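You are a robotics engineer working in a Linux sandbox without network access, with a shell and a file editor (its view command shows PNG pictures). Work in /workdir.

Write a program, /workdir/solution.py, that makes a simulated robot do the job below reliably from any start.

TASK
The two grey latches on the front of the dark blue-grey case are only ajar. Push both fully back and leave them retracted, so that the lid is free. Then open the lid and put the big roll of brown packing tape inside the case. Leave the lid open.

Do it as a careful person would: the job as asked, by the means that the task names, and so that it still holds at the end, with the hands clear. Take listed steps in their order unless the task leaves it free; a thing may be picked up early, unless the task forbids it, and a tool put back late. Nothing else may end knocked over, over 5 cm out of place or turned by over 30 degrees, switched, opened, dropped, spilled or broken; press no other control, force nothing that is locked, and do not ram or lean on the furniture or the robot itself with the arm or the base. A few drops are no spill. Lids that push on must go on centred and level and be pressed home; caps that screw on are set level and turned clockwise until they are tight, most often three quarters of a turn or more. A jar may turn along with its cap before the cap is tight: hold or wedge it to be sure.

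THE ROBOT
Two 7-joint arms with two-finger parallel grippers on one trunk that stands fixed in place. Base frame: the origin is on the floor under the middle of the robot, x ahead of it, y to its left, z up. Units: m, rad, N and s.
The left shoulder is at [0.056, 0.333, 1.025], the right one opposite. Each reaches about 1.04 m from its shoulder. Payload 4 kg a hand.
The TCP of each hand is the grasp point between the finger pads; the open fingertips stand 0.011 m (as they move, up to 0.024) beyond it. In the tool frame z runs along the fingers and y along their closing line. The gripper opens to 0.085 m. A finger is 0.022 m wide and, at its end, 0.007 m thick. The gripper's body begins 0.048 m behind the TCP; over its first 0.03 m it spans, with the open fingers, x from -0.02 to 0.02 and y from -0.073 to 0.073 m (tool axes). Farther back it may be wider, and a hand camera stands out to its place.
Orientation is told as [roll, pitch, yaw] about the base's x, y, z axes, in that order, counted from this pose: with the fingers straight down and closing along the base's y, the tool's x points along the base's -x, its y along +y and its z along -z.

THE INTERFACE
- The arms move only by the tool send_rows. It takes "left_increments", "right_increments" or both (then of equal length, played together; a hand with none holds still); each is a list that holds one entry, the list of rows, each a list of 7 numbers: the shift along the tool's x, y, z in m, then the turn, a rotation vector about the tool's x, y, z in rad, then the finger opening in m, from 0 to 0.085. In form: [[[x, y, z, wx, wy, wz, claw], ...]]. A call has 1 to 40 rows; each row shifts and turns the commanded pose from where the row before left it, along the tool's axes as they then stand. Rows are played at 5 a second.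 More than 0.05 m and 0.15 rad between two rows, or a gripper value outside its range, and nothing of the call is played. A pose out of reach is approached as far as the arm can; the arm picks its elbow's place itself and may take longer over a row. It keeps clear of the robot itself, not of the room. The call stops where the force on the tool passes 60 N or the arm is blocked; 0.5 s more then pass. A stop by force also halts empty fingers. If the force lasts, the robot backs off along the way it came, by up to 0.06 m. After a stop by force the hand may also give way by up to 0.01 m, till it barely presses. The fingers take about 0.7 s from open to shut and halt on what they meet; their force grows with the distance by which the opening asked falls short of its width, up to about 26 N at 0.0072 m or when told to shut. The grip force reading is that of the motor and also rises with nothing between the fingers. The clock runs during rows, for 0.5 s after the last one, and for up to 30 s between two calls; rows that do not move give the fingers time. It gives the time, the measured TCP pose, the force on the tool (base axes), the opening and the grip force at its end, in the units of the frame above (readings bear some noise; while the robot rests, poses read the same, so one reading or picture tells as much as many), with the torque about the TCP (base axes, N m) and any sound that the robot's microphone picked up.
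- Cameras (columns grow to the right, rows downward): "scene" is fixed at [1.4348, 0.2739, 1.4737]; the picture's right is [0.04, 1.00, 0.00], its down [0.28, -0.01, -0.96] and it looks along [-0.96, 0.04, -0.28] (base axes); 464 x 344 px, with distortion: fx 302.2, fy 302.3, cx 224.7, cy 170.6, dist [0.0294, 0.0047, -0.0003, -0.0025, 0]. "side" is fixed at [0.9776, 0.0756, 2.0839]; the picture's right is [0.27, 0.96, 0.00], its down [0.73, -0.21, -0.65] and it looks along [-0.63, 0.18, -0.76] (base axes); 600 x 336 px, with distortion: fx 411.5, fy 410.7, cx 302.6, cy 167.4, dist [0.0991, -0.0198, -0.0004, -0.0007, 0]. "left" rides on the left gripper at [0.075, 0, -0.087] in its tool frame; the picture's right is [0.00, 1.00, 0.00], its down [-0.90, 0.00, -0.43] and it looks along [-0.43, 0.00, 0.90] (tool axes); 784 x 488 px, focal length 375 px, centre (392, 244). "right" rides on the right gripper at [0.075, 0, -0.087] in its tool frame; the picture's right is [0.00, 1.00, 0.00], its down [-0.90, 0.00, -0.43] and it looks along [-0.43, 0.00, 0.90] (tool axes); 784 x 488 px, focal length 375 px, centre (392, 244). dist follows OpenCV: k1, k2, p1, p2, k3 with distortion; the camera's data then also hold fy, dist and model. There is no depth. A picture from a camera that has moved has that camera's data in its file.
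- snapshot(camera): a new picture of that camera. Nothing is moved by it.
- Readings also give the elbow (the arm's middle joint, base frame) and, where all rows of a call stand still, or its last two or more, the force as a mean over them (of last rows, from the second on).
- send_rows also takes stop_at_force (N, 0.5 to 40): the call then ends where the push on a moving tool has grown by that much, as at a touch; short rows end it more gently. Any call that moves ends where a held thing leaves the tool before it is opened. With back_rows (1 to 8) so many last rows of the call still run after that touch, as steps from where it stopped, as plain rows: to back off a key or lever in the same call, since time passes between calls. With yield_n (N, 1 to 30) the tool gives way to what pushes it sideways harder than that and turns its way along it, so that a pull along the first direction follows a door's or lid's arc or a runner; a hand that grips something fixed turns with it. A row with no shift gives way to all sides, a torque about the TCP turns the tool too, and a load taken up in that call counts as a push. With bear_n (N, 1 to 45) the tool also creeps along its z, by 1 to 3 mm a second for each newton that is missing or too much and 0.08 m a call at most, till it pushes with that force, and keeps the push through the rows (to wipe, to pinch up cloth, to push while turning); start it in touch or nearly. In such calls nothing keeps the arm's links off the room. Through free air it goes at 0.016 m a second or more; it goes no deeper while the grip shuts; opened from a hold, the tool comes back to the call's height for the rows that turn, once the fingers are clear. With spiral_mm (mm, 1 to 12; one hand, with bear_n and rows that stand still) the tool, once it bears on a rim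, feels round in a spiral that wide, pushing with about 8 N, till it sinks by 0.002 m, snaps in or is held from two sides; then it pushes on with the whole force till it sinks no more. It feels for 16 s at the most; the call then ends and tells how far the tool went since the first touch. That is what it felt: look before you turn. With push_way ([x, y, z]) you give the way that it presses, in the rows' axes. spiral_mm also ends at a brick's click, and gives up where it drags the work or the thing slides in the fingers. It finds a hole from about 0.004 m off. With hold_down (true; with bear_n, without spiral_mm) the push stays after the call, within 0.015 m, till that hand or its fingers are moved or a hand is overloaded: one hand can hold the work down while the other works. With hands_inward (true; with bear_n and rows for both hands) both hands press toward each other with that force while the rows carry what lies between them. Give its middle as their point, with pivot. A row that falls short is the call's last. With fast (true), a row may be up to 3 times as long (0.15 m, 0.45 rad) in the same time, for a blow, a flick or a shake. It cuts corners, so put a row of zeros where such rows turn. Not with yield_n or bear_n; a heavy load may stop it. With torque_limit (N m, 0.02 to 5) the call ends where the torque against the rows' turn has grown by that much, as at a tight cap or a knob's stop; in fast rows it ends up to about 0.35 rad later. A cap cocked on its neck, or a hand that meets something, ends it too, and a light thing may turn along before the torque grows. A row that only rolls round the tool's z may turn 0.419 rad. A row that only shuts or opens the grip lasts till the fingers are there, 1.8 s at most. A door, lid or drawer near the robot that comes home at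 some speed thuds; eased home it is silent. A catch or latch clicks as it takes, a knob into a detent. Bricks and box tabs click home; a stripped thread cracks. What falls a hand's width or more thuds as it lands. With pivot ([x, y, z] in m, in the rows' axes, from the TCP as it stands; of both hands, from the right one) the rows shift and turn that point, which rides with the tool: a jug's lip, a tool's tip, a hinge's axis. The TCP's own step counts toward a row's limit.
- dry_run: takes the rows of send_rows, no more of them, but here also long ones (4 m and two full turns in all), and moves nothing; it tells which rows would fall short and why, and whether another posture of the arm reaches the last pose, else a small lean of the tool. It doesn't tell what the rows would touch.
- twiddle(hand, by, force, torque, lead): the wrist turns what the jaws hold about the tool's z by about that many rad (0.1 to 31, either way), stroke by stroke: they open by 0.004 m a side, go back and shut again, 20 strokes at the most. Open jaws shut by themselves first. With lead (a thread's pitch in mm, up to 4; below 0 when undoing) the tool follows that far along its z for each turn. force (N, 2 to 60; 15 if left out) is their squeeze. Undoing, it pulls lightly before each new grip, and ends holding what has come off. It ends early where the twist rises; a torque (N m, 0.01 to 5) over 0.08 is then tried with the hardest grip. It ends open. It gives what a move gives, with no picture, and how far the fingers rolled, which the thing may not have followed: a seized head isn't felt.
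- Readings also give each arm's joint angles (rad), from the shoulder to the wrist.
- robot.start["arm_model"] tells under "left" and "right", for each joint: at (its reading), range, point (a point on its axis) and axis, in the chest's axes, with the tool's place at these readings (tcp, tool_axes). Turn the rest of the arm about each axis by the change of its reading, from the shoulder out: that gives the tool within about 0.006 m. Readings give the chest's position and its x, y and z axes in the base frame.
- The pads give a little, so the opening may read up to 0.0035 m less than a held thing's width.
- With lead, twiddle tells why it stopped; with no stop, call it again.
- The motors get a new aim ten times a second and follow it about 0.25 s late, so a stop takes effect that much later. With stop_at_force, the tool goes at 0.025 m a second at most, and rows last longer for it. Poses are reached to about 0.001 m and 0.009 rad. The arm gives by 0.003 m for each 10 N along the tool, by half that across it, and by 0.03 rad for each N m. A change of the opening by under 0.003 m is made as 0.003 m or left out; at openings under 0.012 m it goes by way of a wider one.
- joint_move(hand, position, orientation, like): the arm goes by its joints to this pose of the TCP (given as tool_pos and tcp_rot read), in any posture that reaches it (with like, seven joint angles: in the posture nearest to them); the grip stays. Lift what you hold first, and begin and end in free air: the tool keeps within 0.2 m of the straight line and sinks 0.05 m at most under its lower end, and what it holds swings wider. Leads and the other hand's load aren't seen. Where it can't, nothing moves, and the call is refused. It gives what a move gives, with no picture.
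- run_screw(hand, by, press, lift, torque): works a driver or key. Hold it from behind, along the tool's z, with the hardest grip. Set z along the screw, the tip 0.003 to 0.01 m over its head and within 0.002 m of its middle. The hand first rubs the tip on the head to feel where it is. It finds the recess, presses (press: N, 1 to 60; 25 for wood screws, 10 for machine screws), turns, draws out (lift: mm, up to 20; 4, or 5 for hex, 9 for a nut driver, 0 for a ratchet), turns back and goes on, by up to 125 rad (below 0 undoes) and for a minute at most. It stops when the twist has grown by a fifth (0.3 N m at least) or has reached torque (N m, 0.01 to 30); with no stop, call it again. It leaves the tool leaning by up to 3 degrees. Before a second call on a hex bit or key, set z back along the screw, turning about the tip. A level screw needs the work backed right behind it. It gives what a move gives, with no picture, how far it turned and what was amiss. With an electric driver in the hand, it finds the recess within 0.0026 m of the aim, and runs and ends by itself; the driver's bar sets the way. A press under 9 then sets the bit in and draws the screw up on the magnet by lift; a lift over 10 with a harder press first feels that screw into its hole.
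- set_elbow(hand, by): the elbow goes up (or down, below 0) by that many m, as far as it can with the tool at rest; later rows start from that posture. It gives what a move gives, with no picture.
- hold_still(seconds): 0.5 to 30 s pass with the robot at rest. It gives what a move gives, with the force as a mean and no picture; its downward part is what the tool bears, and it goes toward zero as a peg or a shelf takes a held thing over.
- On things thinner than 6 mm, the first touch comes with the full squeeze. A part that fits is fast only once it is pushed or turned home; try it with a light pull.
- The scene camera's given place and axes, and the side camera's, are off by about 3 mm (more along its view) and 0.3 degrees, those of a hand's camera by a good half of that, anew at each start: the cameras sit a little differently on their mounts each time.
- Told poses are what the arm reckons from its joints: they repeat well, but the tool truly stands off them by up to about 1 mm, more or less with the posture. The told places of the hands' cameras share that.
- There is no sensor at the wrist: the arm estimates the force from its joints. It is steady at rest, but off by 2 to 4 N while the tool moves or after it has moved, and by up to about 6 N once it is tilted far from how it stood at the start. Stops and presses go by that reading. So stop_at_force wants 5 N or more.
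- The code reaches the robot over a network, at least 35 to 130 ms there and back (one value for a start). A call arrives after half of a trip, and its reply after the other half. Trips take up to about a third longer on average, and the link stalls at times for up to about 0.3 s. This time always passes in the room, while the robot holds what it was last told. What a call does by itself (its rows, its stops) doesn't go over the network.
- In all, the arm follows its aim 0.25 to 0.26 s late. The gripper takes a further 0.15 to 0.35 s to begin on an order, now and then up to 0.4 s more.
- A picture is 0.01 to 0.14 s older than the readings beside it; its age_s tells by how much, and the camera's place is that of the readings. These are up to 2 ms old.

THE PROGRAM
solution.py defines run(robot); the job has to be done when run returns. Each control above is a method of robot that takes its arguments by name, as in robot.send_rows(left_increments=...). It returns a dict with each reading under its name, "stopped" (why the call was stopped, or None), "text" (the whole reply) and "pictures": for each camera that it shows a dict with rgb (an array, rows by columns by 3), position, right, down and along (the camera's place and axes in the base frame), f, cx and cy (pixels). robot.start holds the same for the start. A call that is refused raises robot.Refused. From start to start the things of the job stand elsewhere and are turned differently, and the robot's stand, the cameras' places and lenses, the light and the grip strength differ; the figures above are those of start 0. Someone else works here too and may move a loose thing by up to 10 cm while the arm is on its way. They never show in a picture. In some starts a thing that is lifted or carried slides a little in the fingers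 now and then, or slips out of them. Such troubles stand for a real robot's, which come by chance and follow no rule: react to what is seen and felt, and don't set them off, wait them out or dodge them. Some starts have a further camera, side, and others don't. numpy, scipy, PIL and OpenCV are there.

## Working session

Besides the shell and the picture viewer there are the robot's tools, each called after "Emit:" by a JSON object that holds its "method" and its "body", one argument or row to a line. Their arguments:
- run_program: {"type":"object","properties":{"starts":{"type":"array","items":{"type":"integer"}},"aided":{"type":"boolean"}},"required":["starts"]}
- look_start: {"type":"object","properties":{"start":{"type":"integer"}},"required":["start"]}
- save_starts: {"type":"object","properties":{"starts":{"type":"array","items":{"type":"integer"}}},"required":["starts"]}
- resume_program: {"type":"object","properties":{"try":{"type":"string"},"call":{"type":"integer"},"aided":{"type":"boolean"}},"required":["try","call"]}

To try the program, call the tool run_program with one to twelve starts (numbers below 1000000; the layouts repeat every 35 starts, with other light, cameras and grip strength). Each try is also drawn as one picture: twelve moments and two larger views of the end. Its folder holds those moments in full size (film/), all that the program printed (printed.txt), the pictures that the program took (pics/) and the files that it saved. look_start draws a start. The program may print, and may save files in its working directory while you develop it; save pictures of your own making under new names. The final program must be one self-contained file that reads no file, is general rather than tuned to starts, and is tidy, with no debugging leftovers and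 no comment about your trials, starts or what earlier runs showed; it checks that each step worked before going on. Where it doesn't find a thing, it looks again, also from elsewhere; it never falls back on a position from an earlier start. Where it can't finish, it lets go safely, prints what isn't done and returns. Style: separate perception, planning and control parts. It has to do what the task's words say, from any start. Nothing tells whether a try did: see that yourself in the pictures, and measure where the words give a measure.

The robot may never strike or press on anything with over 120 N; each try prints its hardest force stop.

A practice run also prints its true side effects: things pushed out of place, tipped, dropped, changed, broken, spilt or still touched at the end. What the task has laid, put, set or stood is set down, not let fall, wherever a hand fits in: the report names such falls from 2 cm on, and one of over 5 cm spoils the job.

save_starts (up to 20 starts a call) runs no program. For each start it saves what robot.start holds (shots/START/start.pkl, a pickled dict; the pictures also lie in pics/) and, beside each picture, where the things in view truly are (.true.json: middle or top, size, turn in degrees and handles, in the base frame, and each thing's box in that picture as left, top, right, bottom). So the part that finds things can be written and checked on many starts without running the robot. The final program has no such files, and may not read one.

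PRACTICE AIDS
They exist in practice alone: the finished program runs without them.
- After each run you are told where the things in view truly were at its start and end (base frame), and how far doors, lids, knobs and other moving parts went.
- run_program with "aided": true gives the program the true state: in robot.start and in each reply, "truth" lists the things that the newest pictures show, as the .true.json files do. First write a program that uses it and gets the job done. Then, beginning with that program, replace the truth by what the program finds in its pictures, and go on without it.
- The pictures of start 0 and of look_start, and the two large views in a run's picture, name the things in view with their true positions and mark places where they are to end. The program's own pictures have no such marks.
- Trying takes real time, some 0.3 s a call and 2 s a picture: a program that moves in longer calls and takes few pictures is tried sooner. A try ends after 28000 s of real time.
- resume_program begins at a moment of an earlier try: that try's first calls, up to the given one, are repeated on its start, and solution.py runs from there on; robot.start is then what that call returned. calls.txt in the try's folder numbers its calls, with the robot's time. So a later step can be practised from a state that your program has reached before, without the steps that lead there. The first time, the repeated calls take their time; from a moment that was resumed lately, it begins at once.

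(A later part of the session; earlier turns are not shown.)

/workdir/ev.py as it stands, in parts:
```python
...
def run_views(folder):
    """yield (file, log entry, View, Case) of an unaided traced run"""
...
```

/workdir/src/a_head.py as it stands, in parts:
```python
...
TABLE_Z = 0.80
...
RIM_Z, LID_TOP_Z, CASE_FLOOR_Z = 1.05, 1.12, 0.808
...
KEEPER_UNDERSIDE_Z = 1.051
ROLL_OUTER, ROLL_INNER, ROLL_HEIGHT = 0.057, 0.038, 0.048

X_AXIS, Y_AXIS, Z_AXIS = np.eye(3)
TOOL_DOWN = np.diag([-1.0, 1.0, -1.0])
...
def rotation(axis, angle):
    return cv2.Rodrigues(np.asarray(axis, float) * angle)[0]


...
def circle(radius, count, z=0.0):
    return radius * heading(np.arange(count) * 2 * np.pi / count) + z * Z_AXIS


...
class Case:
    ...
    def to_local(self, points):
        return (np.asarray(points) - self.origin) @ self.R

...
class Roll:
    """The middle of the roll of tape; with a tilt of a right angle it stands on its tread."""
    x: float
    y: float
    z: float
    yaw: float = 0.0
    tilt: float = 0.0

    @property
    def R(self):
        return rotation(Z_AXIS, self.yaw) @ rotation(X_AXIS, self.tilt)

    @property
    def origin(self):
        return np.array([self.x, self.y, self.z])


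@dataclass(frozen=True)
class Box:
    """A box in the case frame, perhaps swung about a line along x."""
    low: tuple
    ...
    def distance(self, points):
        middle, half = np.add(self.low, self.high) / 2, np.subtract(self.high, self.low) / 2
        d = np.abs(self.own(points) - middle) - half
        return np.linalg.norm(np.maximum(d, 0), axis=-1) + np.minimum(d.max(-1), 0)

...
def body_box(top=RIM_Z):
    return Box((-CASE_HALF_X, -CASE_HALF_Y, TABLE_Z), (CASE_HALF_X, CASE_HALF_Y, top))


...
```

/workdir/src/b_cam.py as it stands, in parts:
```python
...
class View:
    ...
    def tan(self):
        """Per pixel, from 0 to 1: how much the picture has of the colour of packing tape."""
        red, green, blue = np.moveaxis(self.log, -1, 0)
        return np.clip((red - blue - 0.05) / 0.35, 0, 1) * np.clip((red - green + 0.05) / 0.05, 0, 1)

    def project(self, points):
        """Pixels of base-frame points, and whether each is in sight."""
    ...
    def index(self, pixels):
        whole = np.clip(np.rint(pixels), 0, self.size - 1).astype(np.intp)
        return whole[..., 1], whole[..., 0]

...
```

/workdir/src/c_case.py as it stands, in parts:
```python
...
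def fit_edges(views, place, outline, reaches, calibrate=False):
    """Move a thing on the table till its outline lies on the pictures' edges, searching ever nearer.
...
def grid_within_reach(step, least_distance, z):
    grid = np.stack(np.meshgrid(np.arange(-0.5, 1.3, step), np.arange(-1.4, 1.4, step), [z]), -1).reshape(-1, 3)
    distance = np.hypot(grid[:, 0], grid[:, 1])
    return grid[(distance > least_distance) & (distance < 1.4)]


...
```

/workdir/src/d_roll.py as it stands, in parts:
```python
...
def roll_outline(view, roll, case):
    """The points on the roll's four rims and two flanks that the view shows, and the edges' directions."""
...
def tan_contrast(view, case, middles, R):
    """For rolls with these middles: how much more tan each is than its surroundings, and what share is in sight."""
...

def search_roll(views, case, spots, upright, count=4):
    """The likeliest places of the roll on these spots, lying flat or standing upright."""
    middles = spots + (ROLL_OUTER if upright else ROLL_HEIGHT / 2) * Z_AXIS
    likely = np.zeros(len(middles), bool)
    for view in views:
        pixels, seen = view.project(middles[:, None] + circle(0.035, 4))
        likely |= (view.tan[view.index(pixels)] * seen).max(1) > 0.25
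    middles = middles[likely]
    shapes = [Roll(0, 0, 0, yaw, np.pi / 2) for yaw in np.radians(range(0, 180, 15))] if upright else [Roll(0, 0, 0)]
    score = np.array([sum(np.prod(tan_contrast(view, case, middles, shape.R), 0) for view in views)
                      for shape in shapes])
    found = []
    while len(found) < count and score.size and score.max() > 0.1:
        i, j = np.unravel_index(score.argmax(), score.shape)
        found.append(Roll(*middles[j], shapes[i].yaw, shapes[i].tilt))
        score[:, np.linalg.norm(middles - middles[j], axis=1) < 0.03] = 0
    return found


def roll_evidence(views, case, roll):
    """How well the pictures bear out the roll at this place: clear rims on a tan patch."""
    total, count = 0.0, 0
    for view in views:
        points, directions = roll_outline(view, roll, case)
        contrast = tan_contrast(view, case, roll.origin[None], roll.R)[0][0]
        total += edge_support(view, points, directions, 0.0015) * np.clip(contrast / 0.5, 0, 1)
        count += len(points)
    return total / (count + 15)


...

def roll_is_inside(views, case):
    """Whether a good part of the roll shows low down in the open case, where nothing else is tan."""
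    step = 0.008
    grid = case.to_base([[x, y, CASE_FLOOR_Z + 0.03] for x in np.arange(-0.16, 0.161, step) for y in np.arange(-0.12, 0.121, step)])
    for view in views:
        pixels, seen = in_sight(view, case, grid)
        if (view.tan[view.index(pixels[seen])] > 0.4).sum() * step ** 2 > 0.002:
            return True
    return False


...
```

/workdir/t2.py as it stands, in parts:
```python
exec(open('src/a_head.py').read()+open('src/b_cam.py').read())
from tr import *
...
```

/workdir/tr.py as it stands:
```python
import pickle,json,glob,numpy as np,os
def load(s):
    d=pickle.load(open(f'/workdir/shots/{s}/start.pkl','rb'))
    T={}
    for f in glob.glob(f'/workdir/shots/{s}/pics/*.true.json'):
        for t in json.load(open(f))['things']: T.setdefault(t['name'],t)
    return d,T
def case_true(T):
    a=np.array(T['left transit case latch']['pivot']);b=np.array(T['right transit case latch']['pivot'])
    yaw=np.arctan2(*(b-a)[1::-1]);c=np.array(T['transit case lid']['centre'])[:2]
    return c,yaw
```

```bash
cd /workdir; cat src/i_job.py; cat dev_trace.py; cat build.sh; cat ev.py
```

```text
# ======================================================================================
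# The task
# ======================================================================================

TRIES = 4
CASE_SURE = 0.4
LATCH_RETRACTED = np.radians(72)
LID_OPEN = np.radians(85)
WALL_WIDTHS = (0.012, 0.028)


class Job:
    def __init__(self, robot):
        self.rng = np.random.default_rng(0)
        self.body = Body(robot)
        self.pilot = Pilot(self.body, self.rng)
        self.case = None
        self.case_views = [self.body.view(*item) for item in robot.start["pictures"].items()]

    # ---- looking

    def look(self, target, distance, bearings, elevations, hands=HANDS):
        """A view of the target from a hand's camera, or None if no arm can bring it there."""
        routes = self.pilot.routes(lambda arm: look_options(self.case, target, distance, bearings, elevations, self.rng),
                                   self.case, hands, least_gap=0.03)
        trip = self.pilot.begin(routes, self.case)
        return trip and self.body.view(trip.hand)

    def look_down(self, target):
        bearing = bearing_of(np.zeros(3), target)
        return self.look(target, 0.52, (bearing - 1.5, bearing + 1.5), (0.8, 1.5))

    def look_at_front(self):
        bearing = self.case.yaw - np.pi / 2 + 0.45 * near_side(self.case)
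        return self.look(self.case.to_base([0, -0.1, 1.03]), 0.45, (bearing - 0.55, bearing + 0.55), (0.35, 0.85))

    def ever_wider(self, views, targets):
        """Sets of pictures to search: these, then new ones with the arms parked, then looks down on the targets."""
        yield views
        self.pilot.park_both(self.case)
        fixed = self.body.fixed_views()
        yield fixed
        for target in targets:
            view = self.look_down(target)
            if view:
                yield [view]

    # ---- the case

    def find_case(self):
        """Search the table for the case, and tell its front by the latches."""
        targets = [0.7 * heading(bearing) + 0.95 * Z_AXIS for bearing in np.radians([0, 50, -50, 90, -90])]
        for views in self.ever_wider(self.case_views, targets):
            sureness, case = best_case(views, search_case(views), 0.024)
            if sureness < CASE_SURE:
                continue
            roll = find_roll(views, case)
            sides = [case, replace(case, yaw=case.yaw + np.pi)]
            for self.case in sorted(sides, key=lambda side: side.to_local(roll.origin if roll else np.zeros(3))[1]):
                self.case_views = list(views)
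                if self.measure_case():
                    return
            self.case = None
        raise Unfinished("the case was not found")

    def measure_case(self):
        """Measure the case from nearby; whether a latch shows where the front is taken to be."""
        view = self.look_at_front()
        if not view:
            return False
        self.refine_case(view, (0.03, 0.02, 0.01, 0.005, 0.003))
        return any(latch_angle(view, self.case, x) is not None for x in LATCH_XS)

    def refine_case(self, view, reaches=(0.006, 0.004, 0.003)):
        self.case_views.append(view)
        self.case = fit_edges(self.case_views, self.case, case_outline, reaches, calibrate=True)

    def follow_case(self, views):
        """Take the lid's angle and, if it has been moved, the case's place from new pictures; whether it has been."""
        known = replace(self.case, lid=lid_angle(views, self.case))
        sureness = case_evidence(views, known)
        if sureness < CASE_SURE + 0.12:
            guesses = [replace(place, lid=lid) for place in places_around(known, 0.09, 5) for lid in (0.0, LID_STOP)]
            better, case = best_case(views, guesses, 0.032)
            if better > max(sureness + 0.08, CASE_SURE) and np.linalg.norm(case.origin - known.origin) > 0.008:
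                self.case, self.case_views = case, list(views)
                return True
        if known.lid != self.case.lid:
            self.case, self.case_views = known, list(views)
        return False

    def measure_case_anew(self):
        """After a step that failed: forget the earlier pictures, since the case may have slid."""
        self.case_views = self.body.fixed_views()
        self.follow_case(self.case_views)
        self.measure_case()

    # ---- the latches

    def retract_latches(self):
        for x in LATCH_XS:
            self.repeat(lambda: self.push_latch(x), "a latch is not pushed fully back")

    def repeat(self, step, complaint):
        for _ in range(TRIES):
            if step():
                return
            self.measure_case_anew()
        raise Unfinished(complaint)

    def push_latch(self, x):
        """Push the latch at x back, unless it is; whether it is seen retracted afterwards."""
        planned = self.case
        trip = self.pilot.begin(self.pilot.routes(lambda arm: latch_options(planned, x), planned), planned, 0.0)
        if not trip:
            return False
        view = self.body.view(trip.hand)
        if self.follow_case([view] + self.body.fixed_views()):
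            return False
        self.refine_case(view)
        angle = latch_angle(view, self.case, x)
        if angle is not None and angle < LATCH_RETRACTED:
            trip.correct(planned, self.case)
            if not (trip.to("above") and trip.to("push", step=0.004) and trip.to("leave")):
                trip.to("ready")
            angle = latch_angle(self.body.view(trip.hand), self.case, x)
        return angle is not None and angle >= LATCH_RETRACTED

    # ---- the lid

    def open_lid(self):
        self.repeat(self.lift_lid, "the lid is not open")

    def lift_lid(self):
        """Swing the lid over to its stop, unless it is open; whether it is seen open afterwards."""
        if self.case.lid < LID_OPEN:
            routes = self.pilot.routes(lambda arm: lid_options(self.case, self.rng), self.case, rounds=3)
            trip = self.pilot.begin(routes, self.case)
            if not trip or self.follow_case([self.body.view(trip.hand)] + self.body.fixed_views()):
                return False
            swung_over = trip.to("near") and trip.to("hook", step=0.005) and trip.to("swing", step=0.012, turn=0.05)
            trip.to("leave" if swung_over else "ready", step=0.012, turn=0.05)
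            self.follow_case([self.body.view(trip.hand)] + self.body.fixed_views())
        return self.case.lid >= LID_OPEN

    # ---- the roll

    def stow_roll(self):
        views = []
        for _ in range(3 * TRIES):
            roll, views = self.find_roll(views)
            if roll is None:
                return
            views = self.move_roll(roll, clutter(views, self.case, roll))
        raise Unfinished("the roll is not in the case")

    def find_roll(self, views):
        """The roll on the table, or None if it is in the case, and the pictures that show it."""
        places = [(0, 0), (0, -0.4), (-0.35, -0.2), (0.35, -0.2), (0, -0.8), (0, 0.35)]
        targets = self.case.to_base([[x, y, TABLE_Z] for x, y in places])
        for views in self.ever_wider(views + self.body.fixed_views(), targets):
            if roll_is_inside(views, self.case):
                return None, views
            roll = find_roll(views, self.case)
            if roll:
                return roll, views
        raise Unfinished("the roll was not found")

    def carry_routes(self, roll, spots, clutter, rounds):
        return self.pilot.routes(lambda arm: carry_options(self.case, roll, arm.shoulder, np.array(spots), clutter, self.rng),
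                                 self.case, rounds=rounds)

    def move_roll(self, roll, clutter):
        """Bring the roll into the case or, where no arm can do that in one go, nearer to it.

        Gives the last picture that the hand took with the roll at rest."""
        routes = self.carry_routes(roll, spots_inside(self.case), clutter, 2)
        spots = spots_in_front(self.case, roll, clutter)
        while spots and not routes:
            routes, spots = self.carry_routes(roll, spots[:5], clutter, 1), spots[5:]
        trip = self.pilot.begin(routes, self.case, GRIP_OPENING)
        if not trip:
            raise Unfinished("the roll is out of reach")
        if not self.pick_up(trip, roll):
            self.body.grip(trip.hand, GRIP_OPENING)
            trip.to("ready")
            return [self.body.view(trip.hand)]
        return self.carry(trip)

    def holds_roll(self, hand):
        return WALL_WIDTHS[0] < self.body.width(hand) < WALL_WIDTHS[1]

    def pick_up(self, trip, roll):
        """Close in on the roll by sight and pinch its wall; whether the fingers hold it."""
        for name in ("near", "grasp"):
            seen = find_roll([self.body.view(trip.hand)], self.case, near=roll)
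            if not seen or np.linalg.norm(seen.origin - roll.origin) > 0.018:
                return False
            trip.correct(roll, replace(seen, yaw=roll.yaw), ("ready", "near", "grasp", "lift"))
            roll = replace(seen, yaw=roll.yaw)
            if not (trip.to("near") if name == "near" else trip.to("near") and trip.to("grasp", step=0.005, stop_at_force=15)):
                return False
        self.body.grip(trip.hand, 0.0)
        return self.holds_roll(trip.hand)

    def carry(self, trip):
        """Carry the roll and set it down; where the way is barred, put it back where it was."""
        hand, pace = trip.hand, dict(step=0.025, turn=0.08)
        arrived = (trip.to("lift", step=0.01) and trip.to("over", **pace) and self.holds_roll(hand)
                   and not self.follow_case(self.body.fixed_views()) and trip.to("lower", **pace))
        if not self.holds_roll(hand):
            self.body.grip(hand, GRIP_OPENING)
            trip.to("over", **pace)
            return []
        if arrived:
            trip.to("set", step=0.003, stop_at_force=8)
        else:
            trip.to("lift", **pace)
            trip.to("grasp", step=0.003, stop_at_force=8)
        self.body.grip(hand, RELEASE_OPENING)
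        trip.to("lower" if arrived else "near", **pace)
        view = self.body.view(hand)
        trip.to("over" if arrived else "ready", **pace)
        return [view]

    # ---- the whole

    def do(self):
        self.find_case()
        self.retract_latches()
        self.open_lid()
        self.stow_roll()


def run(robot):
    job = Job(robot)
    try:
        job.do()
        print("Done: both latches are retracted, the lid is open and the roll is in the case.")
    except Unfinished as trouble:
        print(f"Not done: {trouble}.")
    job.pilot.park_both(job.case)


# ---- development tracing
import time as _time, pickle as _pickle
np.set_printoptions(precision=3, suppress=True, linewidth=200)
_LOG=[]
def _wrap(cls, name, show):
    f = getattr(cls, name)
    def g(self, *a, **k):
        r = f(self, *a, **k)
        m = show(self, a, k, r)
        if m: print(m)
        return r
    setattr(cls, name, g)
def _heard(b): return [l for l in b.reading['text'].split('\n') if 'heard' in l]
def _to(s, a, k, r):
    b = s.body; e = (b.pose(s.hand).p - b.aims[s.hand].p) * 1e3
    if a[0]=='set' and not r and 'force' in b.reading['stopped']: return print(' set %.0f' % (1e3*(b.pose(s.hand).p[2]-s.poses[-1].p[2])-12), end=' ')
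    if not r or _heard(b) or (np.abs(e).max() > 3 and a[0]!='push'):
        return '  t%.0f to %s %s place %s err %s F %s w %.3f %s %s' % (b.reading['t'], a[0], r, s.place, e.round(0), b.reading[s.hand + '_ft_force'], b.width(s.hand), (b.reading['stopped'] or '')[:50], _heard(b)) + ('' if r or b.reading['stopped'] else b.reading['text'][-400:])
_wrap(Trip, 'to', _to)
_wrap(Body, 'take_posture', lambda s, a, k, r: None if r else '  HOP %s failed want %s have %s %s' % (a[0], a[1], s.joints(a[0]), s.reading['stopped']))
_wrap(Pilot, 'travel', lambda s, a, k, r: None if r else '  TRAVEL failed')
_wrap(Pilot, 'routes', lambda s, a, k, r: print('t%.0f %d %s' % (s.body.reading['t'], len(r), r and '%s %.2f %.2f' % (r[0].hand[0], r[0].cost, r[0].option.cost)), end=' '))
_c = lambda c: c and '(%.4f %.4f %.2f lid %.0f)' % (c.x, c.y, np.degrees(c.yaw), np.degrees(c.lid))
_wrap(Job, 'measure_case', lambda s, a, k, r: 'measure %s %s' % (r, _c(s.case)))
_wrap(Job, 'follow_case', lambda s, a, k, r: ' MOVED '+_c(s.case) if r else print(' ev %.2f lid %.0f' % (case_evidence(a[0], s.case), np.degrees(s.case.lid)), end=''))
_wrap(Job, 'push_latch', lambda s, a, k, r: 'latch %s %s' % (r, _c(s.case)))
_wrap(Job, 'find_roll', lambda s, a, k, r: 'roll %s' % (r[0] and r[0].origin))
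_wrap(Job, 'pick_up', lambda s, a, k, r: 'pick %s w %.4f' % (r, s.body.width(a[0].hand)))
import sys as _sys
_JOB=[]
_wrap(Job, 'find_case', lambda s, a, k, r: None)
def _view(s, a, k, r):
    f = _sys._getframe(2); names = []
    job = None
    while f:
        if isinstance(f.f_locals.get('self'), Job):
            job = f.f_locals['self']; names.append(f.f_code.co_name)
        f = f.f_back
    case = getattr(job, 'case', None)
    _LOG.append(dict(cam=a[0], by=names, reading={k: v for k, v in s.reading.items() if k != 'pictures'}, case=case and (case.x, case.y, case.yaw, case.lid), error=s.mounts[a[0]].error.copy()))
    _pickle.dump(_LOG, open('views.pkl', 'wb'))
_wrap(Body, 'view', _view)
_la = latch_angle
def latch_angle(view, case, x):
    S = 5 * np.array([[outline_score([view], place, latch_boxes(x, a), 0.002, 0.0015) for a in np.radians(np.arange(0, 81, 5))] for place in places_around(case, 0.003, 3)]).max(0)
    i = S.argmax(); print('   L%+.2f %d: %.2f (%.2f)' % (x, 5 * i, S[i], S[np.abs(np.arange(17) - i) > 3].max()), end='')
    return np.radians(5 * i) if S[i] > 0.3 else None
_run = run
def run(robot):
    jm = robot.joint_move
    class R:
        def __getattr__(s, n): return getattr(robot, n)
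        def joint_move(s, **k):
            try: return jm(**k)
            except robot.Refused as e:
                print('  REFUSED', str(e)[:300]); raise
    t = _time.process_time()
    _run(R())
    print('cpu %.0f' % (_time.process_time() - t))
#!/bin/bash
cd /workdir; cat src/[a-z]*.py $1 > solution.py; python3 -c "import ast;ast.parse(open('solution.py').read())"; wc -l solution.py
import glob,pickle,sys,time
exec(''.join(open(f).read() for f in sorted(glob.glob('/workdir/src/[a-h]*.py'))))
from tr import load,case_true
np.set_printoptions(precision=1,suppress=True,linewidth=200)
class Fake:
    def __init__(s,start): s.start=start
def true_case(TR):
    a=np.array(TR['left transit case latch']['pivot']);b=np.array(TR['right transit case latch']['pivot'])
    yaw=np.arctan2(*(b-a)[1::-1]); c=(a+b)/2+rotation(Z_AXIS,yaw)@[0,.136,0]
    if TR['transit case lid']['now']<0.5: c=(c+np.array(TR['transit case lid']['centre']))/2
    if abs(np.degrees(yaw)-round(np.degrees(yaw)))<0.25 and round(np.degrees(yaw))%45==0: yaw=np.radians(round(np.degrees(yaw)))
    return Case(c[0],c[1],yaw,lid=np.radians(max(0,TR['transit case lid']['now'])))
def first_views(folder,body):
    import json
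    out=[]
    for c in ('scene','side'):
        p=json.load(open(f'{folder}/pics/000_{c}.json')); p['rgb']=cv2.imread(f'{folder}/pics/000_{c}.png')[...,::-1].copy()
        out.append(body.view(c,p))
    return out
def entries(pattern,tags):
    for f in sorted(glob.glob(f'/workdir/runs/{pattern}/log.pkl')):
        s=int(f.split('start')[1].split('/')[0]); body=Body(Fake(load(s%35)[0])); body.first=first_views(f[:-8],body)
        for i,(tag,cam,pic,reading,TR) in enumerate(pickle.load(open(f,'rb'))):
            if tag in tags:
                body.reading=reading
                yield f.split('/')[3]+':%d'%i,tag,cam,body.view(cam,pic),TR,body
def draw(view,pts,name=None,col=(0,255,0),g=0.6):
    im=(255*(view.rgb[...,::-1]/255.)**g).astype(np.uint8).copy(); im[view.hidden]=im[view.hidden]//2+np.uint8([0,0,60])
    px,ok=view.project(pts)
    for p in px[ok]: cv2.circle(im,(int(round(p[0])),int(round(p[1]))),1,col,-1)
    if name: cv2.putText(im,name,(5,18),0,0.6,(0,255,255),2)
    return im
def sheet(ims,cols,k,out='v/a.png'):
    H=max(i.shape[0] for i in ims);W=max(i.shape[1] for i in ims)
    ims=[cv2.copyMakeBorder(i,0,H-i.shape[0],0,W-i.shape[1],0) for i in ims]
    while len(ims)%cols: ims.append(np.zeros_like(ims[0]))
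    cv2.imwrite(out,cv2.resize(np.vstack([np.hstack(ims[i:i+cols]) for i in range(0,len(ims),cols)]),None,fx=k,fy=k,interpolation=cv2.INTER_AREA))
import json,re
def run_views(folder):
    """yield (file, log entry, View, Case) of an unaided traced run"""
    L=pickle.load(open(folder+'/views.pkl','rb')); files=sorted(glob.glob(folder+'/pics/*.png'))
    s=int(folder.split('start')[1]); body=Body(Fake(load(s%35)[0]))
    files=[f'{folder}/pics/000_{e["cam"]}.png' for e in L if e['by'][-1:]==['__init__']]+[f for f in files if '/000_' not in f]
    for f,e in zip(files,L):
        assert e['cam'] in f,(f,e['cam'])
        p=json.load(open(f[:-4]+'.json')); p['rgb']=cv2.imread(f)[...,::-1].copy()
        body.reading=e['reading']; body.mounts[e['cam']].error=e['error'].copy()
        yield f,e,body.view(e['cam'],p),e['case'] and Case(*e['case'])
```

```bash
cd /workdir; cat tr.py; python3 - <<'E'
from tr import *
import numpy as np, collections
names=collections.Counter()
for s in range(35):
    st,T=load(s)[:2]
    for k in T: names[k]+=1
print(names)
st,T=load(0)[:2]
for k,v in T.items(): print(k,str(v)[:260])
E
cat runs/020_start55/printed.txt | tail -12; tail -30 runs/020_start55/calls.txt | cut -c1-120
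```

```text
import pickle,json,glob,numpy as np,os
def load(s):
    d=pickle.load(open(f'/workdir/shots/{s}/start.pkl','rb'))
    T={}
    for f in glob.glob(f'/workdir/shots/{s}/pics/*.true.json'):
        for t in json.load(open(f))['things']: T.setdefault(t['name'],t)
    return d,T
def case_true(T):
    a=np.array(T['left transit case latch']['pivot']);b=np.array(T['right transit case latch']['pivot'])
    yaw=np.arctan2(*(b-a)[1::-1]);c=np.array(T['transit case lid']['centre'])[:2]
    return c,yaw
Counter({'left transit case latch': 35, 'right transit case latch': 35, 'transit case lid': 35, 'packing tape roll': 35, 'transit case': 35, 'insulating tape': 6, 'parts bin': 3, 'parts carton': 3})
left transit case latch {'name': 'left transit case latch', 'centre': [0.227, 0.685, 1.035], 'handles': [[0.235, 0.678, 1.056]], 'moves': 'turns', 'axis': [0.71, 0.71, 0.0], 'pivot': [0.216, 0.697, 1.022], 'now': 25.0, 'shut_open': [0.0, 80.0], 'box': [412, 164, 422, 175]}
right transit case latch {'name': 'right transit case latch', 'centre': [0.411, 0.869, 1.035], 'handles': [[0.418, 0.861, 1.056]], 'moves': 'turns', 'axis': [0.71, 0.71, 0.0], 'pivot': [0.4, 0.88, 1.022], 'now': 25.0, 'shut_open': [0.0, 80.0], 'box': [493, 195, 508, 206]}
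transit case lid {'name': 'transit case lid', 'centre': [0.211, 0.885, 1.102], 'handles': [[0.312, 0.784, 1.06]], 'moves': 'turns', 'axis': [-0.71, -0.71, 0.0], 'pivot': [0.115, 0.981, 1.05], 'now': -0.0, 'shut_open': [0.0, 105.0], 'box': [407, 98, 544, 200]}
packing tape roll {'name': 'packing tape roll', 'centre': [0.503, 0.471, 0.824], 'size': [0.114, 0.114, 0.048], 'yaw': -1.0, 'tilt': 0, 'foot_top_z': [0.8, 0.848], 'box': [363, 271, 401, 312]}
transit case {'name': 'transit case', 'centre': [0.216, 0.88, 0.925], 'size': [0.35, 0.285, 0.25], 'yaw': 45.0, 'tilt': 0, 'foot_top_z': [0.8, 1.05], 'box': [394, 158, 520, 243]}
t0 347 r 0.23 0.09    L-0.13 25: 0.94 (0.52)measure True (0.7203 -0.3036 314.98 lid 0)
t20 90 r 0.74 0.63  ev 0.70 lid 0   L-0.13 20: 0.96 (0.54)   L-0.13 75: 0.86 (0.43)latch True (0.7200 -0.3038 315.07 lid 0)
t36 70 r 0.60 0.52  ev 0.71 lid 0   L+0.13 25: 0.66 (0.23)   L+0.13 80: 0.65 (0.32)latch True (0.7200 -0.3038 315.06 lid 0)
t49 152 l 1.39 0.15   HOP left failed want [ 0.851 -0.637  0.797  0.485  0.643  1.424  0.016] have [ 0.693 -0.513  1.37   0.503 -0.086  1.37   0.208] None
 ev 0.59 lid 0 ev 0.85 lid 105roll [ 0.48  -0.501  0.824]
t96 514 r 0.83 0.64 pick True w 0.0208
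  t125 to over False place 4.5 err [0. 0. 0.] F [-0.3, -3.5, -1.7] w 0.000 stopped in row 12 (right hand): the held thing lef ['heard: thud']
t137 301 r 0.22 0.09 t146 309 r 0.19 0.11 t150 309 l 0.33 0.18 t158 120 r 0.15 0.04 t168 356 r 0.14 0.04 t173 23 l 0.82 0.68 Not done: the roll was not found.
cpu 28
62 137.1 s joint_move
63 137.2 s snapshot
64 137.3 s snapshot
65 140.6 s send_rows
66 144.7 s joint_move
67 145.5 s send_rows
68 145.6 s snapshot
69 148.7 s joint_move
70 149.5 s send_rows
71 149.6 s snapshot
72 152.8 s joint_move
73 155.3 s joint_move
74 157.7 s joint_move
75 158.5 s send_rows
76 158.6 s snapshot
77 161.5 s joint_move
78 164.1 s joint_move
79 167.5 s joint_move
80 168.3 s send_rows
81 168.4 s snapshot
82 171.8 s joint_move
83 172.6 s send_rows
84 172.7 s snapshot
85 176.2 s joint_move
86 179.4 s joint_move
87 182.6 s joint_move
88 184.2 s send_rows
89 184.2 s snapshot
90 187.7 s joint_move
91 190.9 s joint_move
```

View /workdir/start0/pics/000_side.png

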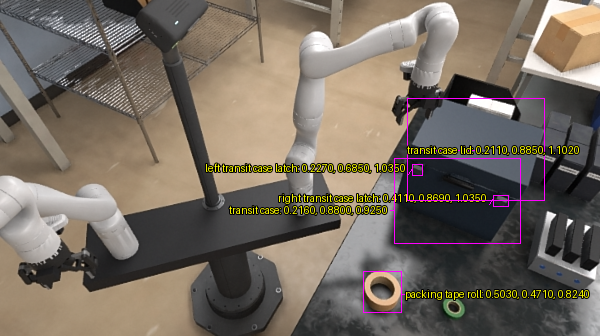

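```bash
cd /workdir; cp -r src src_bak1; python3 - <<'E'
import re
def sub(f,a,b):
    s=open(f).read(); assert s.count(a)==1,(f,a,s.count(a)); open(f,'w').write(s.replace(a,b))
# geometry
sub('src/a_head.py','''    tilt: float = 0.0

    @property
    def R(self):
        return rotation(Z_AXIS, self.yaw) @ rotation(X_AXIS, self.tilt)

    @property
    def origin(self):
        return np.array([self.x, self.y, self.z])
''','''    tilt: float = 0.0

    @property
    def R(self):
        return rotation(Z_AXIS, self.yaw) @ rotation(X_AXIS, self.tilt)

    @property
    def axis(self):
        return self.R[:, 2]

    @property
    def origin(self):
        return np.array([self.x, self.y, TABLE_Z + ROLL_OUTER * np.sin(self.tilt) + ROLL_HEIGHT / 2 * np.cos(self.tilt)])
''')
sub('src/a_head.py','''    """The middle of the roll of tape; with a tilt of a right angle it stands on its tread."""
    x: float
    y: float
    z: float
''','''    """The roll of tape as it rests on the table; with a tilt of a right angle it stands on its tread."""
    x: float
    y: float
''')
s=open('src/d_roll.py').read()
a=s.index('def search_roll'); b=s.index('def roll_evidence')
s=s[:a]+'''def search_roll(views, case, spots, tilt, count=4):
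    """The likeliest places of the roll on these spots, resting at this tilt."""
    yaws = np.radians(range(0, 180 if tilt == UPRIGHT else 360, 15)) if tilt else [0.0]
    middles = spots + Roll(0, 0, 0, tilt).origin
    likely = np.zeros(len(middles), bool)
    for view in views:
        pixels, seen = view.project(middles[:, None] + circle(0.035, 4))
        likely |= (view.tan[view.index(pixels)] * seen).max(1) > 0.25
    middles = middles[likely]
    score = np.array([sum(np.prod(tan_contrast(view, case, middles, Roll(0, 0, yaw, tilt).R), 0) for view in views)
                      for yaw in yaws])
    found = []
    while len(found) < count and score.size and score.max() > 0.1:
        i, j = np.unravel_index(score.argmax(), score.shape)
        found.append(Roll(*middles[j, :2], yaws[i], tilt))
        score[np.ix_(np.cos(yaws - yaws[i]) > 0.85, np.linalg.norm(middles - middles[j], axis=1) < 0.03)] = 0
    return found


'''+s[b:]
a=s.index('def find_roll'); b=s.index('def roll_is_inside')
s=s[:a]+'''def best_roll(views, case, spots, tilt):
    """How sure the best fitting roll at this tilt is, and that roll (None if nothing is like one)."""
    def outline(view, roll):
        return roll_outline(view, roll, case)

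    fits = [fit_edges(views, guess, outline, (0.012, 0.006, 0.003)) for guess in search_roll(views, case, spots, tilt)]
    sets = [views] + [[view] for view in views]
    return max(((roll_evidence(some, case, roll), roll) for roll in fits for some in sets),
               key=lambda entry: entry[0], default=(0.0, None))


def table_spots(case, near=None):
    spots = grid_within_reach(0.01, 0.2, 0.0)
    spots = spots[body_box().distance(case.to_local(spots + RIM_Z * Z_AXIS)) > 0.015]
    return spots[np.linalg.norm(spots[:, :2] - near.origin[:2], axis=1) < 0.15] if near else spots


def find_roll(views, case, near=None):
    """The roll on the table (within a hand's width of near, if that is given), or None."""
    spots = table_spots(case, near)
    sureness, roll = max((best_roll(views, case, spots, tilt) for tilt in (0.0, UPRIGHT)), key=lambda entry: entry[0])
    return roll if sureness > 0.6 else None


'''+s[b:]
open('src/d_roll.py','w').write(s)
sub('src/a_head.py','''ROLL_OUTER, ROLL_INNER, ROLL_HEIGHT = 0.057, 0.038, 0.048
''','''ROLL_OUTER, ROLL_INNER, ROLL_HEIGHT = 0.057, 0.038, 0.048
UPRIGHT = np.pi / 2
''')
E
cat > u1.py <<'E'
exec(open('ev.py').read())
import time
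for run in sys.argv[1:]:
  V=list(run_views('runs/'+run))
  groups=[];i=0
  while i<len(V):
    f,e,v,c=V[i]
    if e['cam']=='scene' and i+1<len(V) and V[i+1][1]['cam']=='side': groups.append((f,e,[v,V[i+1][2]],c)); i+=2
    else: groups.append((f,e,[v],c)); i+=1
  for f,e,vs,c in groups:
    if not c or not c.lid or 'stow_roll' not in e['by']: continue
    out=[]
    for tilt in (0,25,50,70,90):
        t=time.time(); s,r=best_roll(vs,c,table_spots(c),np.radians(tilt) if tilt<90 else UPRIGHT)
        out.append('%.2f %s %.1fs'%(s, r and '(%.3f %.3f %3.0f)'%(r.x,r.y,np.degrees(r.yaw)), time.time()-t))
    print(f.split('/')[-1][:-4].ljust(10),e['by'][0][:8].ljust(8),' | '.join(out))
E
python3 u1.py 020_start55 020_start50
```

```text
Traceback (most recent call last):
  File "/workdir/u1.py", line 14, in <module>
    t=time.time(); s,r=best_roll(vs,c,table_spots(c),np.radians(tilt) if tilt<90 else UPRIGHT)
                       ~~~~~~~~~^^^^^^^^^^^^^^^^^^^^^^^^^^^^^^^^^^^^^^^^^^^^^^^^^^^^^^^^^^^^^^
  File "<string>", line 560, in best_roll
  File "<string>", line 540, in search_roll
TypeError: unsupported operand type(s) for -: 'list' and 'float'
```

```bash
cd /workdir; sed -i 's/ if tilt else \[0.0\]$/ if tilt else np.zeros(1)/' src/d_roll.py; python3 u1.py 020_start55 020_start50
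```

```text
Still running in the background as job /tmp/bash_jobs.1000/ed60682e341a (pid 4372).
```

```bash
cat /tmp/bash_jobs.1000/ed60682e341a/stdout; kill -- -$(cat /tmp/bash_jobs.1000/ed60682e341a/pid); top -bn1 | head -12
```

```text
top - 08:59:45 up  3:17,  0 users,  load average: 1.00, 0.93, 0.76
Tasks: 81 total, 1 running, 78 sleep, 0 d-sleep, 0 stopped, 2 zombie
%Cpu(s):  0.0 us,  2.4 sy,  0.0 ni, 97.6 id,  0.0 wa,  0.0 hi,  0.0 si,  0.0 st 
MiB Mem :   3984.7 total,   3551.6 free,    330.8 used,    326.0 buff/cache     
MiB Swap:      0.0 total,      0.0 free,      0.0 used.   3653.9 avail Mem 

  PID USER      PR  NI    VIRT    RES    SHR S  %CPU  %MEM     TIME+ COMMAND
    1 root      10 -10   65976  13548   9984 S   0.0   0.3   0:38.03 process_a+
    2 root      20   0       0      0      0 S   0.0   0.0   0:00.00 kthreadd
    3 root      20   0       0      0      0 S   0.0   0.0   0:00.00 pool_work+
    4 root       0 -20       0      0      0 I   0.0   0.0   0:00.00 kworker/R+
    5 root       0 -20       0      0      0 I   0.0   0.0   0:00.00 kworker/R+
```

```bash
cd /workdir; python3 - <<'E'
def sub(f,a,b):
    s=open(f).read(); assert s.count(a)==1,(f,a,s.count(a)); open(f,'w').write(s.replace(a,b))
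sub('src/d_roll.py','''    middles = middles[likely]
    score = np.array([sum(np.prod(tan_contrast(view, case, middles, Roll(0, 0, yaw, tilt).R), 0) for view in views)
                      for yaw in yaws])
    found = []
''','''
    def likeness(yaw):
        return sum(np.prod(tan_contrast(view, case, middles, Roll(0, 0, yaw, tilt).R), 0) for view in views)

    middles = middles[likely]
    middles = middles[np.argsort(-likeness(0.0))[:600]]
    score = np.array([likeness(yaw) for yaw in yaws])
    found = []
''')
E
timeout 500 python3 -u u1.py 020_start55 020_start50
```

```text
053_scene  find_rol 0.93 (0.480 -0.501  -1) 1.3s | 0.77 (0.474 -0.513 297) 2.1s | 0.68 (0.504 -0.528  45) 2.4s | 0.65 (0.464 -0.517 314) 2.4s | 0.59 (0.503 -0.523  46) 2.0s
062_right  pick_up  0.90 (0.479 -0.502  -0) 0.2s | 0.48 (0.483 -0.496   4) 0.7s | 0.40 (0.472 -0.495 216) 0.5s | 0.24 (0.489 -0.519 286) 0.5s | 0.25 (0.507 -0.504 138) 0.3s
064_right  pick_up  0.87 (0.479 -0.502  -0) 0.2s | 0.41 (0.478 -0.496 194) 0.4s | 0.33 (0.494 -0.499 114) 0.3s | 0.28 (0.499 -0.495 121) 0.3s | 0.30 (0.504 -0.496 100) 0.2s
074_scene  find_rol 0.42 (0.558 -0.432  -0) 1.5s | 0.49 (0.553 -0.446  26) 2.4s | 0.56 (0.554 -0.453  43) 2.3s | 0.62 (0.563 -0.456  67) 2.6s | 0.85 (0.552 -0.450  79) 2.1s
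079_scene  ever_wid 0.41 (0.525 -0.417  -0) 1.8s | 0.50 (0.551 -0.444  30) 2.6s | 0.57 (0.554 -0.453  43) 2.5s | 0.59 (0.561 -0.455  70) 2.5s | 0.86 (0.552 -0.451  79) 2.1s
085_right  look     0.30 (0.571 -0.465  -0) 0.2s | 0.25 (0.543 -0.445  69) 0.7s | 0.30 (0.537 -0.443  66) 0.7s | 0.27 (0.552 -0.406 118) 0.7s | 0.78 (0.550 -0.452  78) 0.4s
088_right  look     0.29 (0.581 -0.445  -0) 0.2s | 0.45 (0.561 -0.449  36) 0.7s | 0.29 (0.540 -0.451  64) 0.7s | 0.29 (0.544 -0.451 240) 0.7s | 0.85 (0.549 -0.451  79) 0.4s
094_left   look     0.06 (-0.071 -0.308  -0) 0.2s | 0.08 (0.250 -0.160 113) 0.7s | 0.08 (-0.049 -0.288 284) 0.7s | 0.27 (0.262 -0.198  48) 0.6s | 0.21 (-0.059 -0.337  37) 0.4s
100_right  look     0.27 (0.563 -0.453   0) 0.2s | 0.10 (0.675 -1.121  49) 0.7s | 0.33 (0.682 -1.062  46) 0.6s | 0.16 (0.550 -0.498 300) 0.6s | 0.10 (0.522 -0.505 111) 0.4s
104_right  look     0.05 (0.011 -0.562  -0) 0.3s | 0.06 (-0.006 -0.593 161) 0.7s | 0.11 (0.021 -0.563 193) 0.7s | 0.37 (-0.003 -0.575 170) 0.7s | 0.26 (0.276 -0.950 134) 0.5s
110_left   look     0.25 (1.262 -0.485   0) 0.2s | 0.07 (0.688 0.119  60) 0.7s | 0.13 (0.694 0.145 311) 0.6s | 0.16 (0.702 0.119  49) 0.6s | 0.33 (0.658 0.065  44) 0.4s
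057_scene  find_rol 0.94 (0.840 -0.023   1) 1.6s | 0.88 (0.847 -0.031   2) 2.4s | 0.58 (0.849 -0.033 341) 2.3s | 0.56 (0.844 -0.040   9) 2.6s | 0.57 (0.872 -0.018 100) 2.0s
069_right  pick_up  0.87 (0.841 -0.022   0) 0.2s | 0.37 (0.835 -0.022 128) 0.6s | 0.30 (0.807 -0.032 102) 0.7s | 0.24 (0.808 -0.064 161) 0.7s | 0.31 (0.799 -0.033  76) 0.4s
071_right  pick_up  0.85 (0.841 -0.022   0) 0.2s | 0.28 (1.191 0.072  82) 0.7s | 0.30 (1.144 0.052 104) 0.7s | 0.33 (1.121 0.037 164) 0.6s | 0.29 (1.179 0.062  34) 0.4s
078_scene  carry    0.60 (0.626 0.097  -0) 1.6s | 0.57 (0.680 0.095 279) 2.5s | 0.45 (0.746 0.133  82) 2.5s | 0.36 (0.695 0.113 325) 2.3s | 0.33 (0.738 0.130  -2) 2.0s
085_right  carry    0.87 (0.749 0.100   0) 0.2s | 0.42 (0.732 0.103 166) 0.6s | 0.20 (0.709 0.105  90) 0.6s | 0.11 (0.725 0.092 224) 0.6s | 0.33 (0.728 0.092  28) 0.4s
087_scene  find_rol 0.90 (0.747 0.101   0) 1.6s | 0.66 (0.764 0.100  62) 2.4s | 0.56 (0.786 0.103  97) 2.4s | 0.57 (0.803 0.102  90) 2.4s | 0.55 (0.780 0.104 102) 2.0s
101_left   pick_up  0.62 (0.752 0.099   0) 0.2s | 0.28 (0.727 0.123 187) 0.7s | 0.21 (0.727 0.136  59) 0.7s | 0.25 (0.706 0.106  -5) 0.6s | 0.23 (0.711 0.120   6) 0.4s
103_left   pick_up  0.67 (0.752 0.011  -0) 0.2s | 0.22 (0.720 0.032 123) 0.4s | 0.14 (0.727 0.028 121) 0.4s | 0.21 (0.711 0.041 169) 0.4s | 0.38 (0.735 0.051 171) 0.3s
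105_left   move_rol 0.87 (0.751 0.003  -0) 0.2s | 0.35 (0.741 0.022  24) 0.7s | 0.21 (0.733 0.017 311) 0.6s | 0.27 (0.739 0.025  27) 0.6s | 0.28 (0.711 0.022  68) 0.4s
106_scene  find_rol 0.91 (0.746 0.005   0) 1.5s | 0.80 (0.755 -0.003 359) 2.4s | 0.52 (0.760 -0.005 344) 2.4s | 0.63 (0.788 0.014 112) 2.4s | 0.42 (0.789 0.008  57) 2.0s
112_left   pick_up  0.89 (0.751 0.004   0) 0.2s | 0.41 (0.769 -0.497   6) 0.7s | 0.22 (1.261 -0.186  46) 0.7s | 0.20 (0.711 0.012 114) 0.7s | 0.27 (0.712 0.005 125) 0.4s
114_left   pick_up  0.87 (0.751 0.005   0) 0.2s | 0.33 (0.732 -0.005 153) 0.6s | 0.40 (0.713 0.031  52) 0.6s | 0.25 (0.700 -0.013 112) 0.7s | 0.32 (0.710 -0.007 146) 0.4s
121_scene  carry    0.27 (-0.045 0.237   0) 1.5s | 0.26 (0.508 -0.054 246) 2.3s | 0.15 (0.532 -0.057 276) 2.2s | 0.44 (0.549 -0.294 275) 2.2s | 0.15 (0.536 -0.056  99) 1.8s
127_left   carry    0.00 None 0.0s | 0.00 None 0.1s | 0.00 None 0.1s | 0.00 None 0.1s | 0.00 None 0.0s
130_scene  find_rol 0.19 (0.504 0.217  -0) 1.4s | 0.26 (0.523 -0.054 194) 2.3s | 0.15 (0.532 -0.057 275) 2.1s | 0.48 (0.552 -0.290 271) 2.2s | 0.16 (0.537 -0.055  97) 1.9s
```

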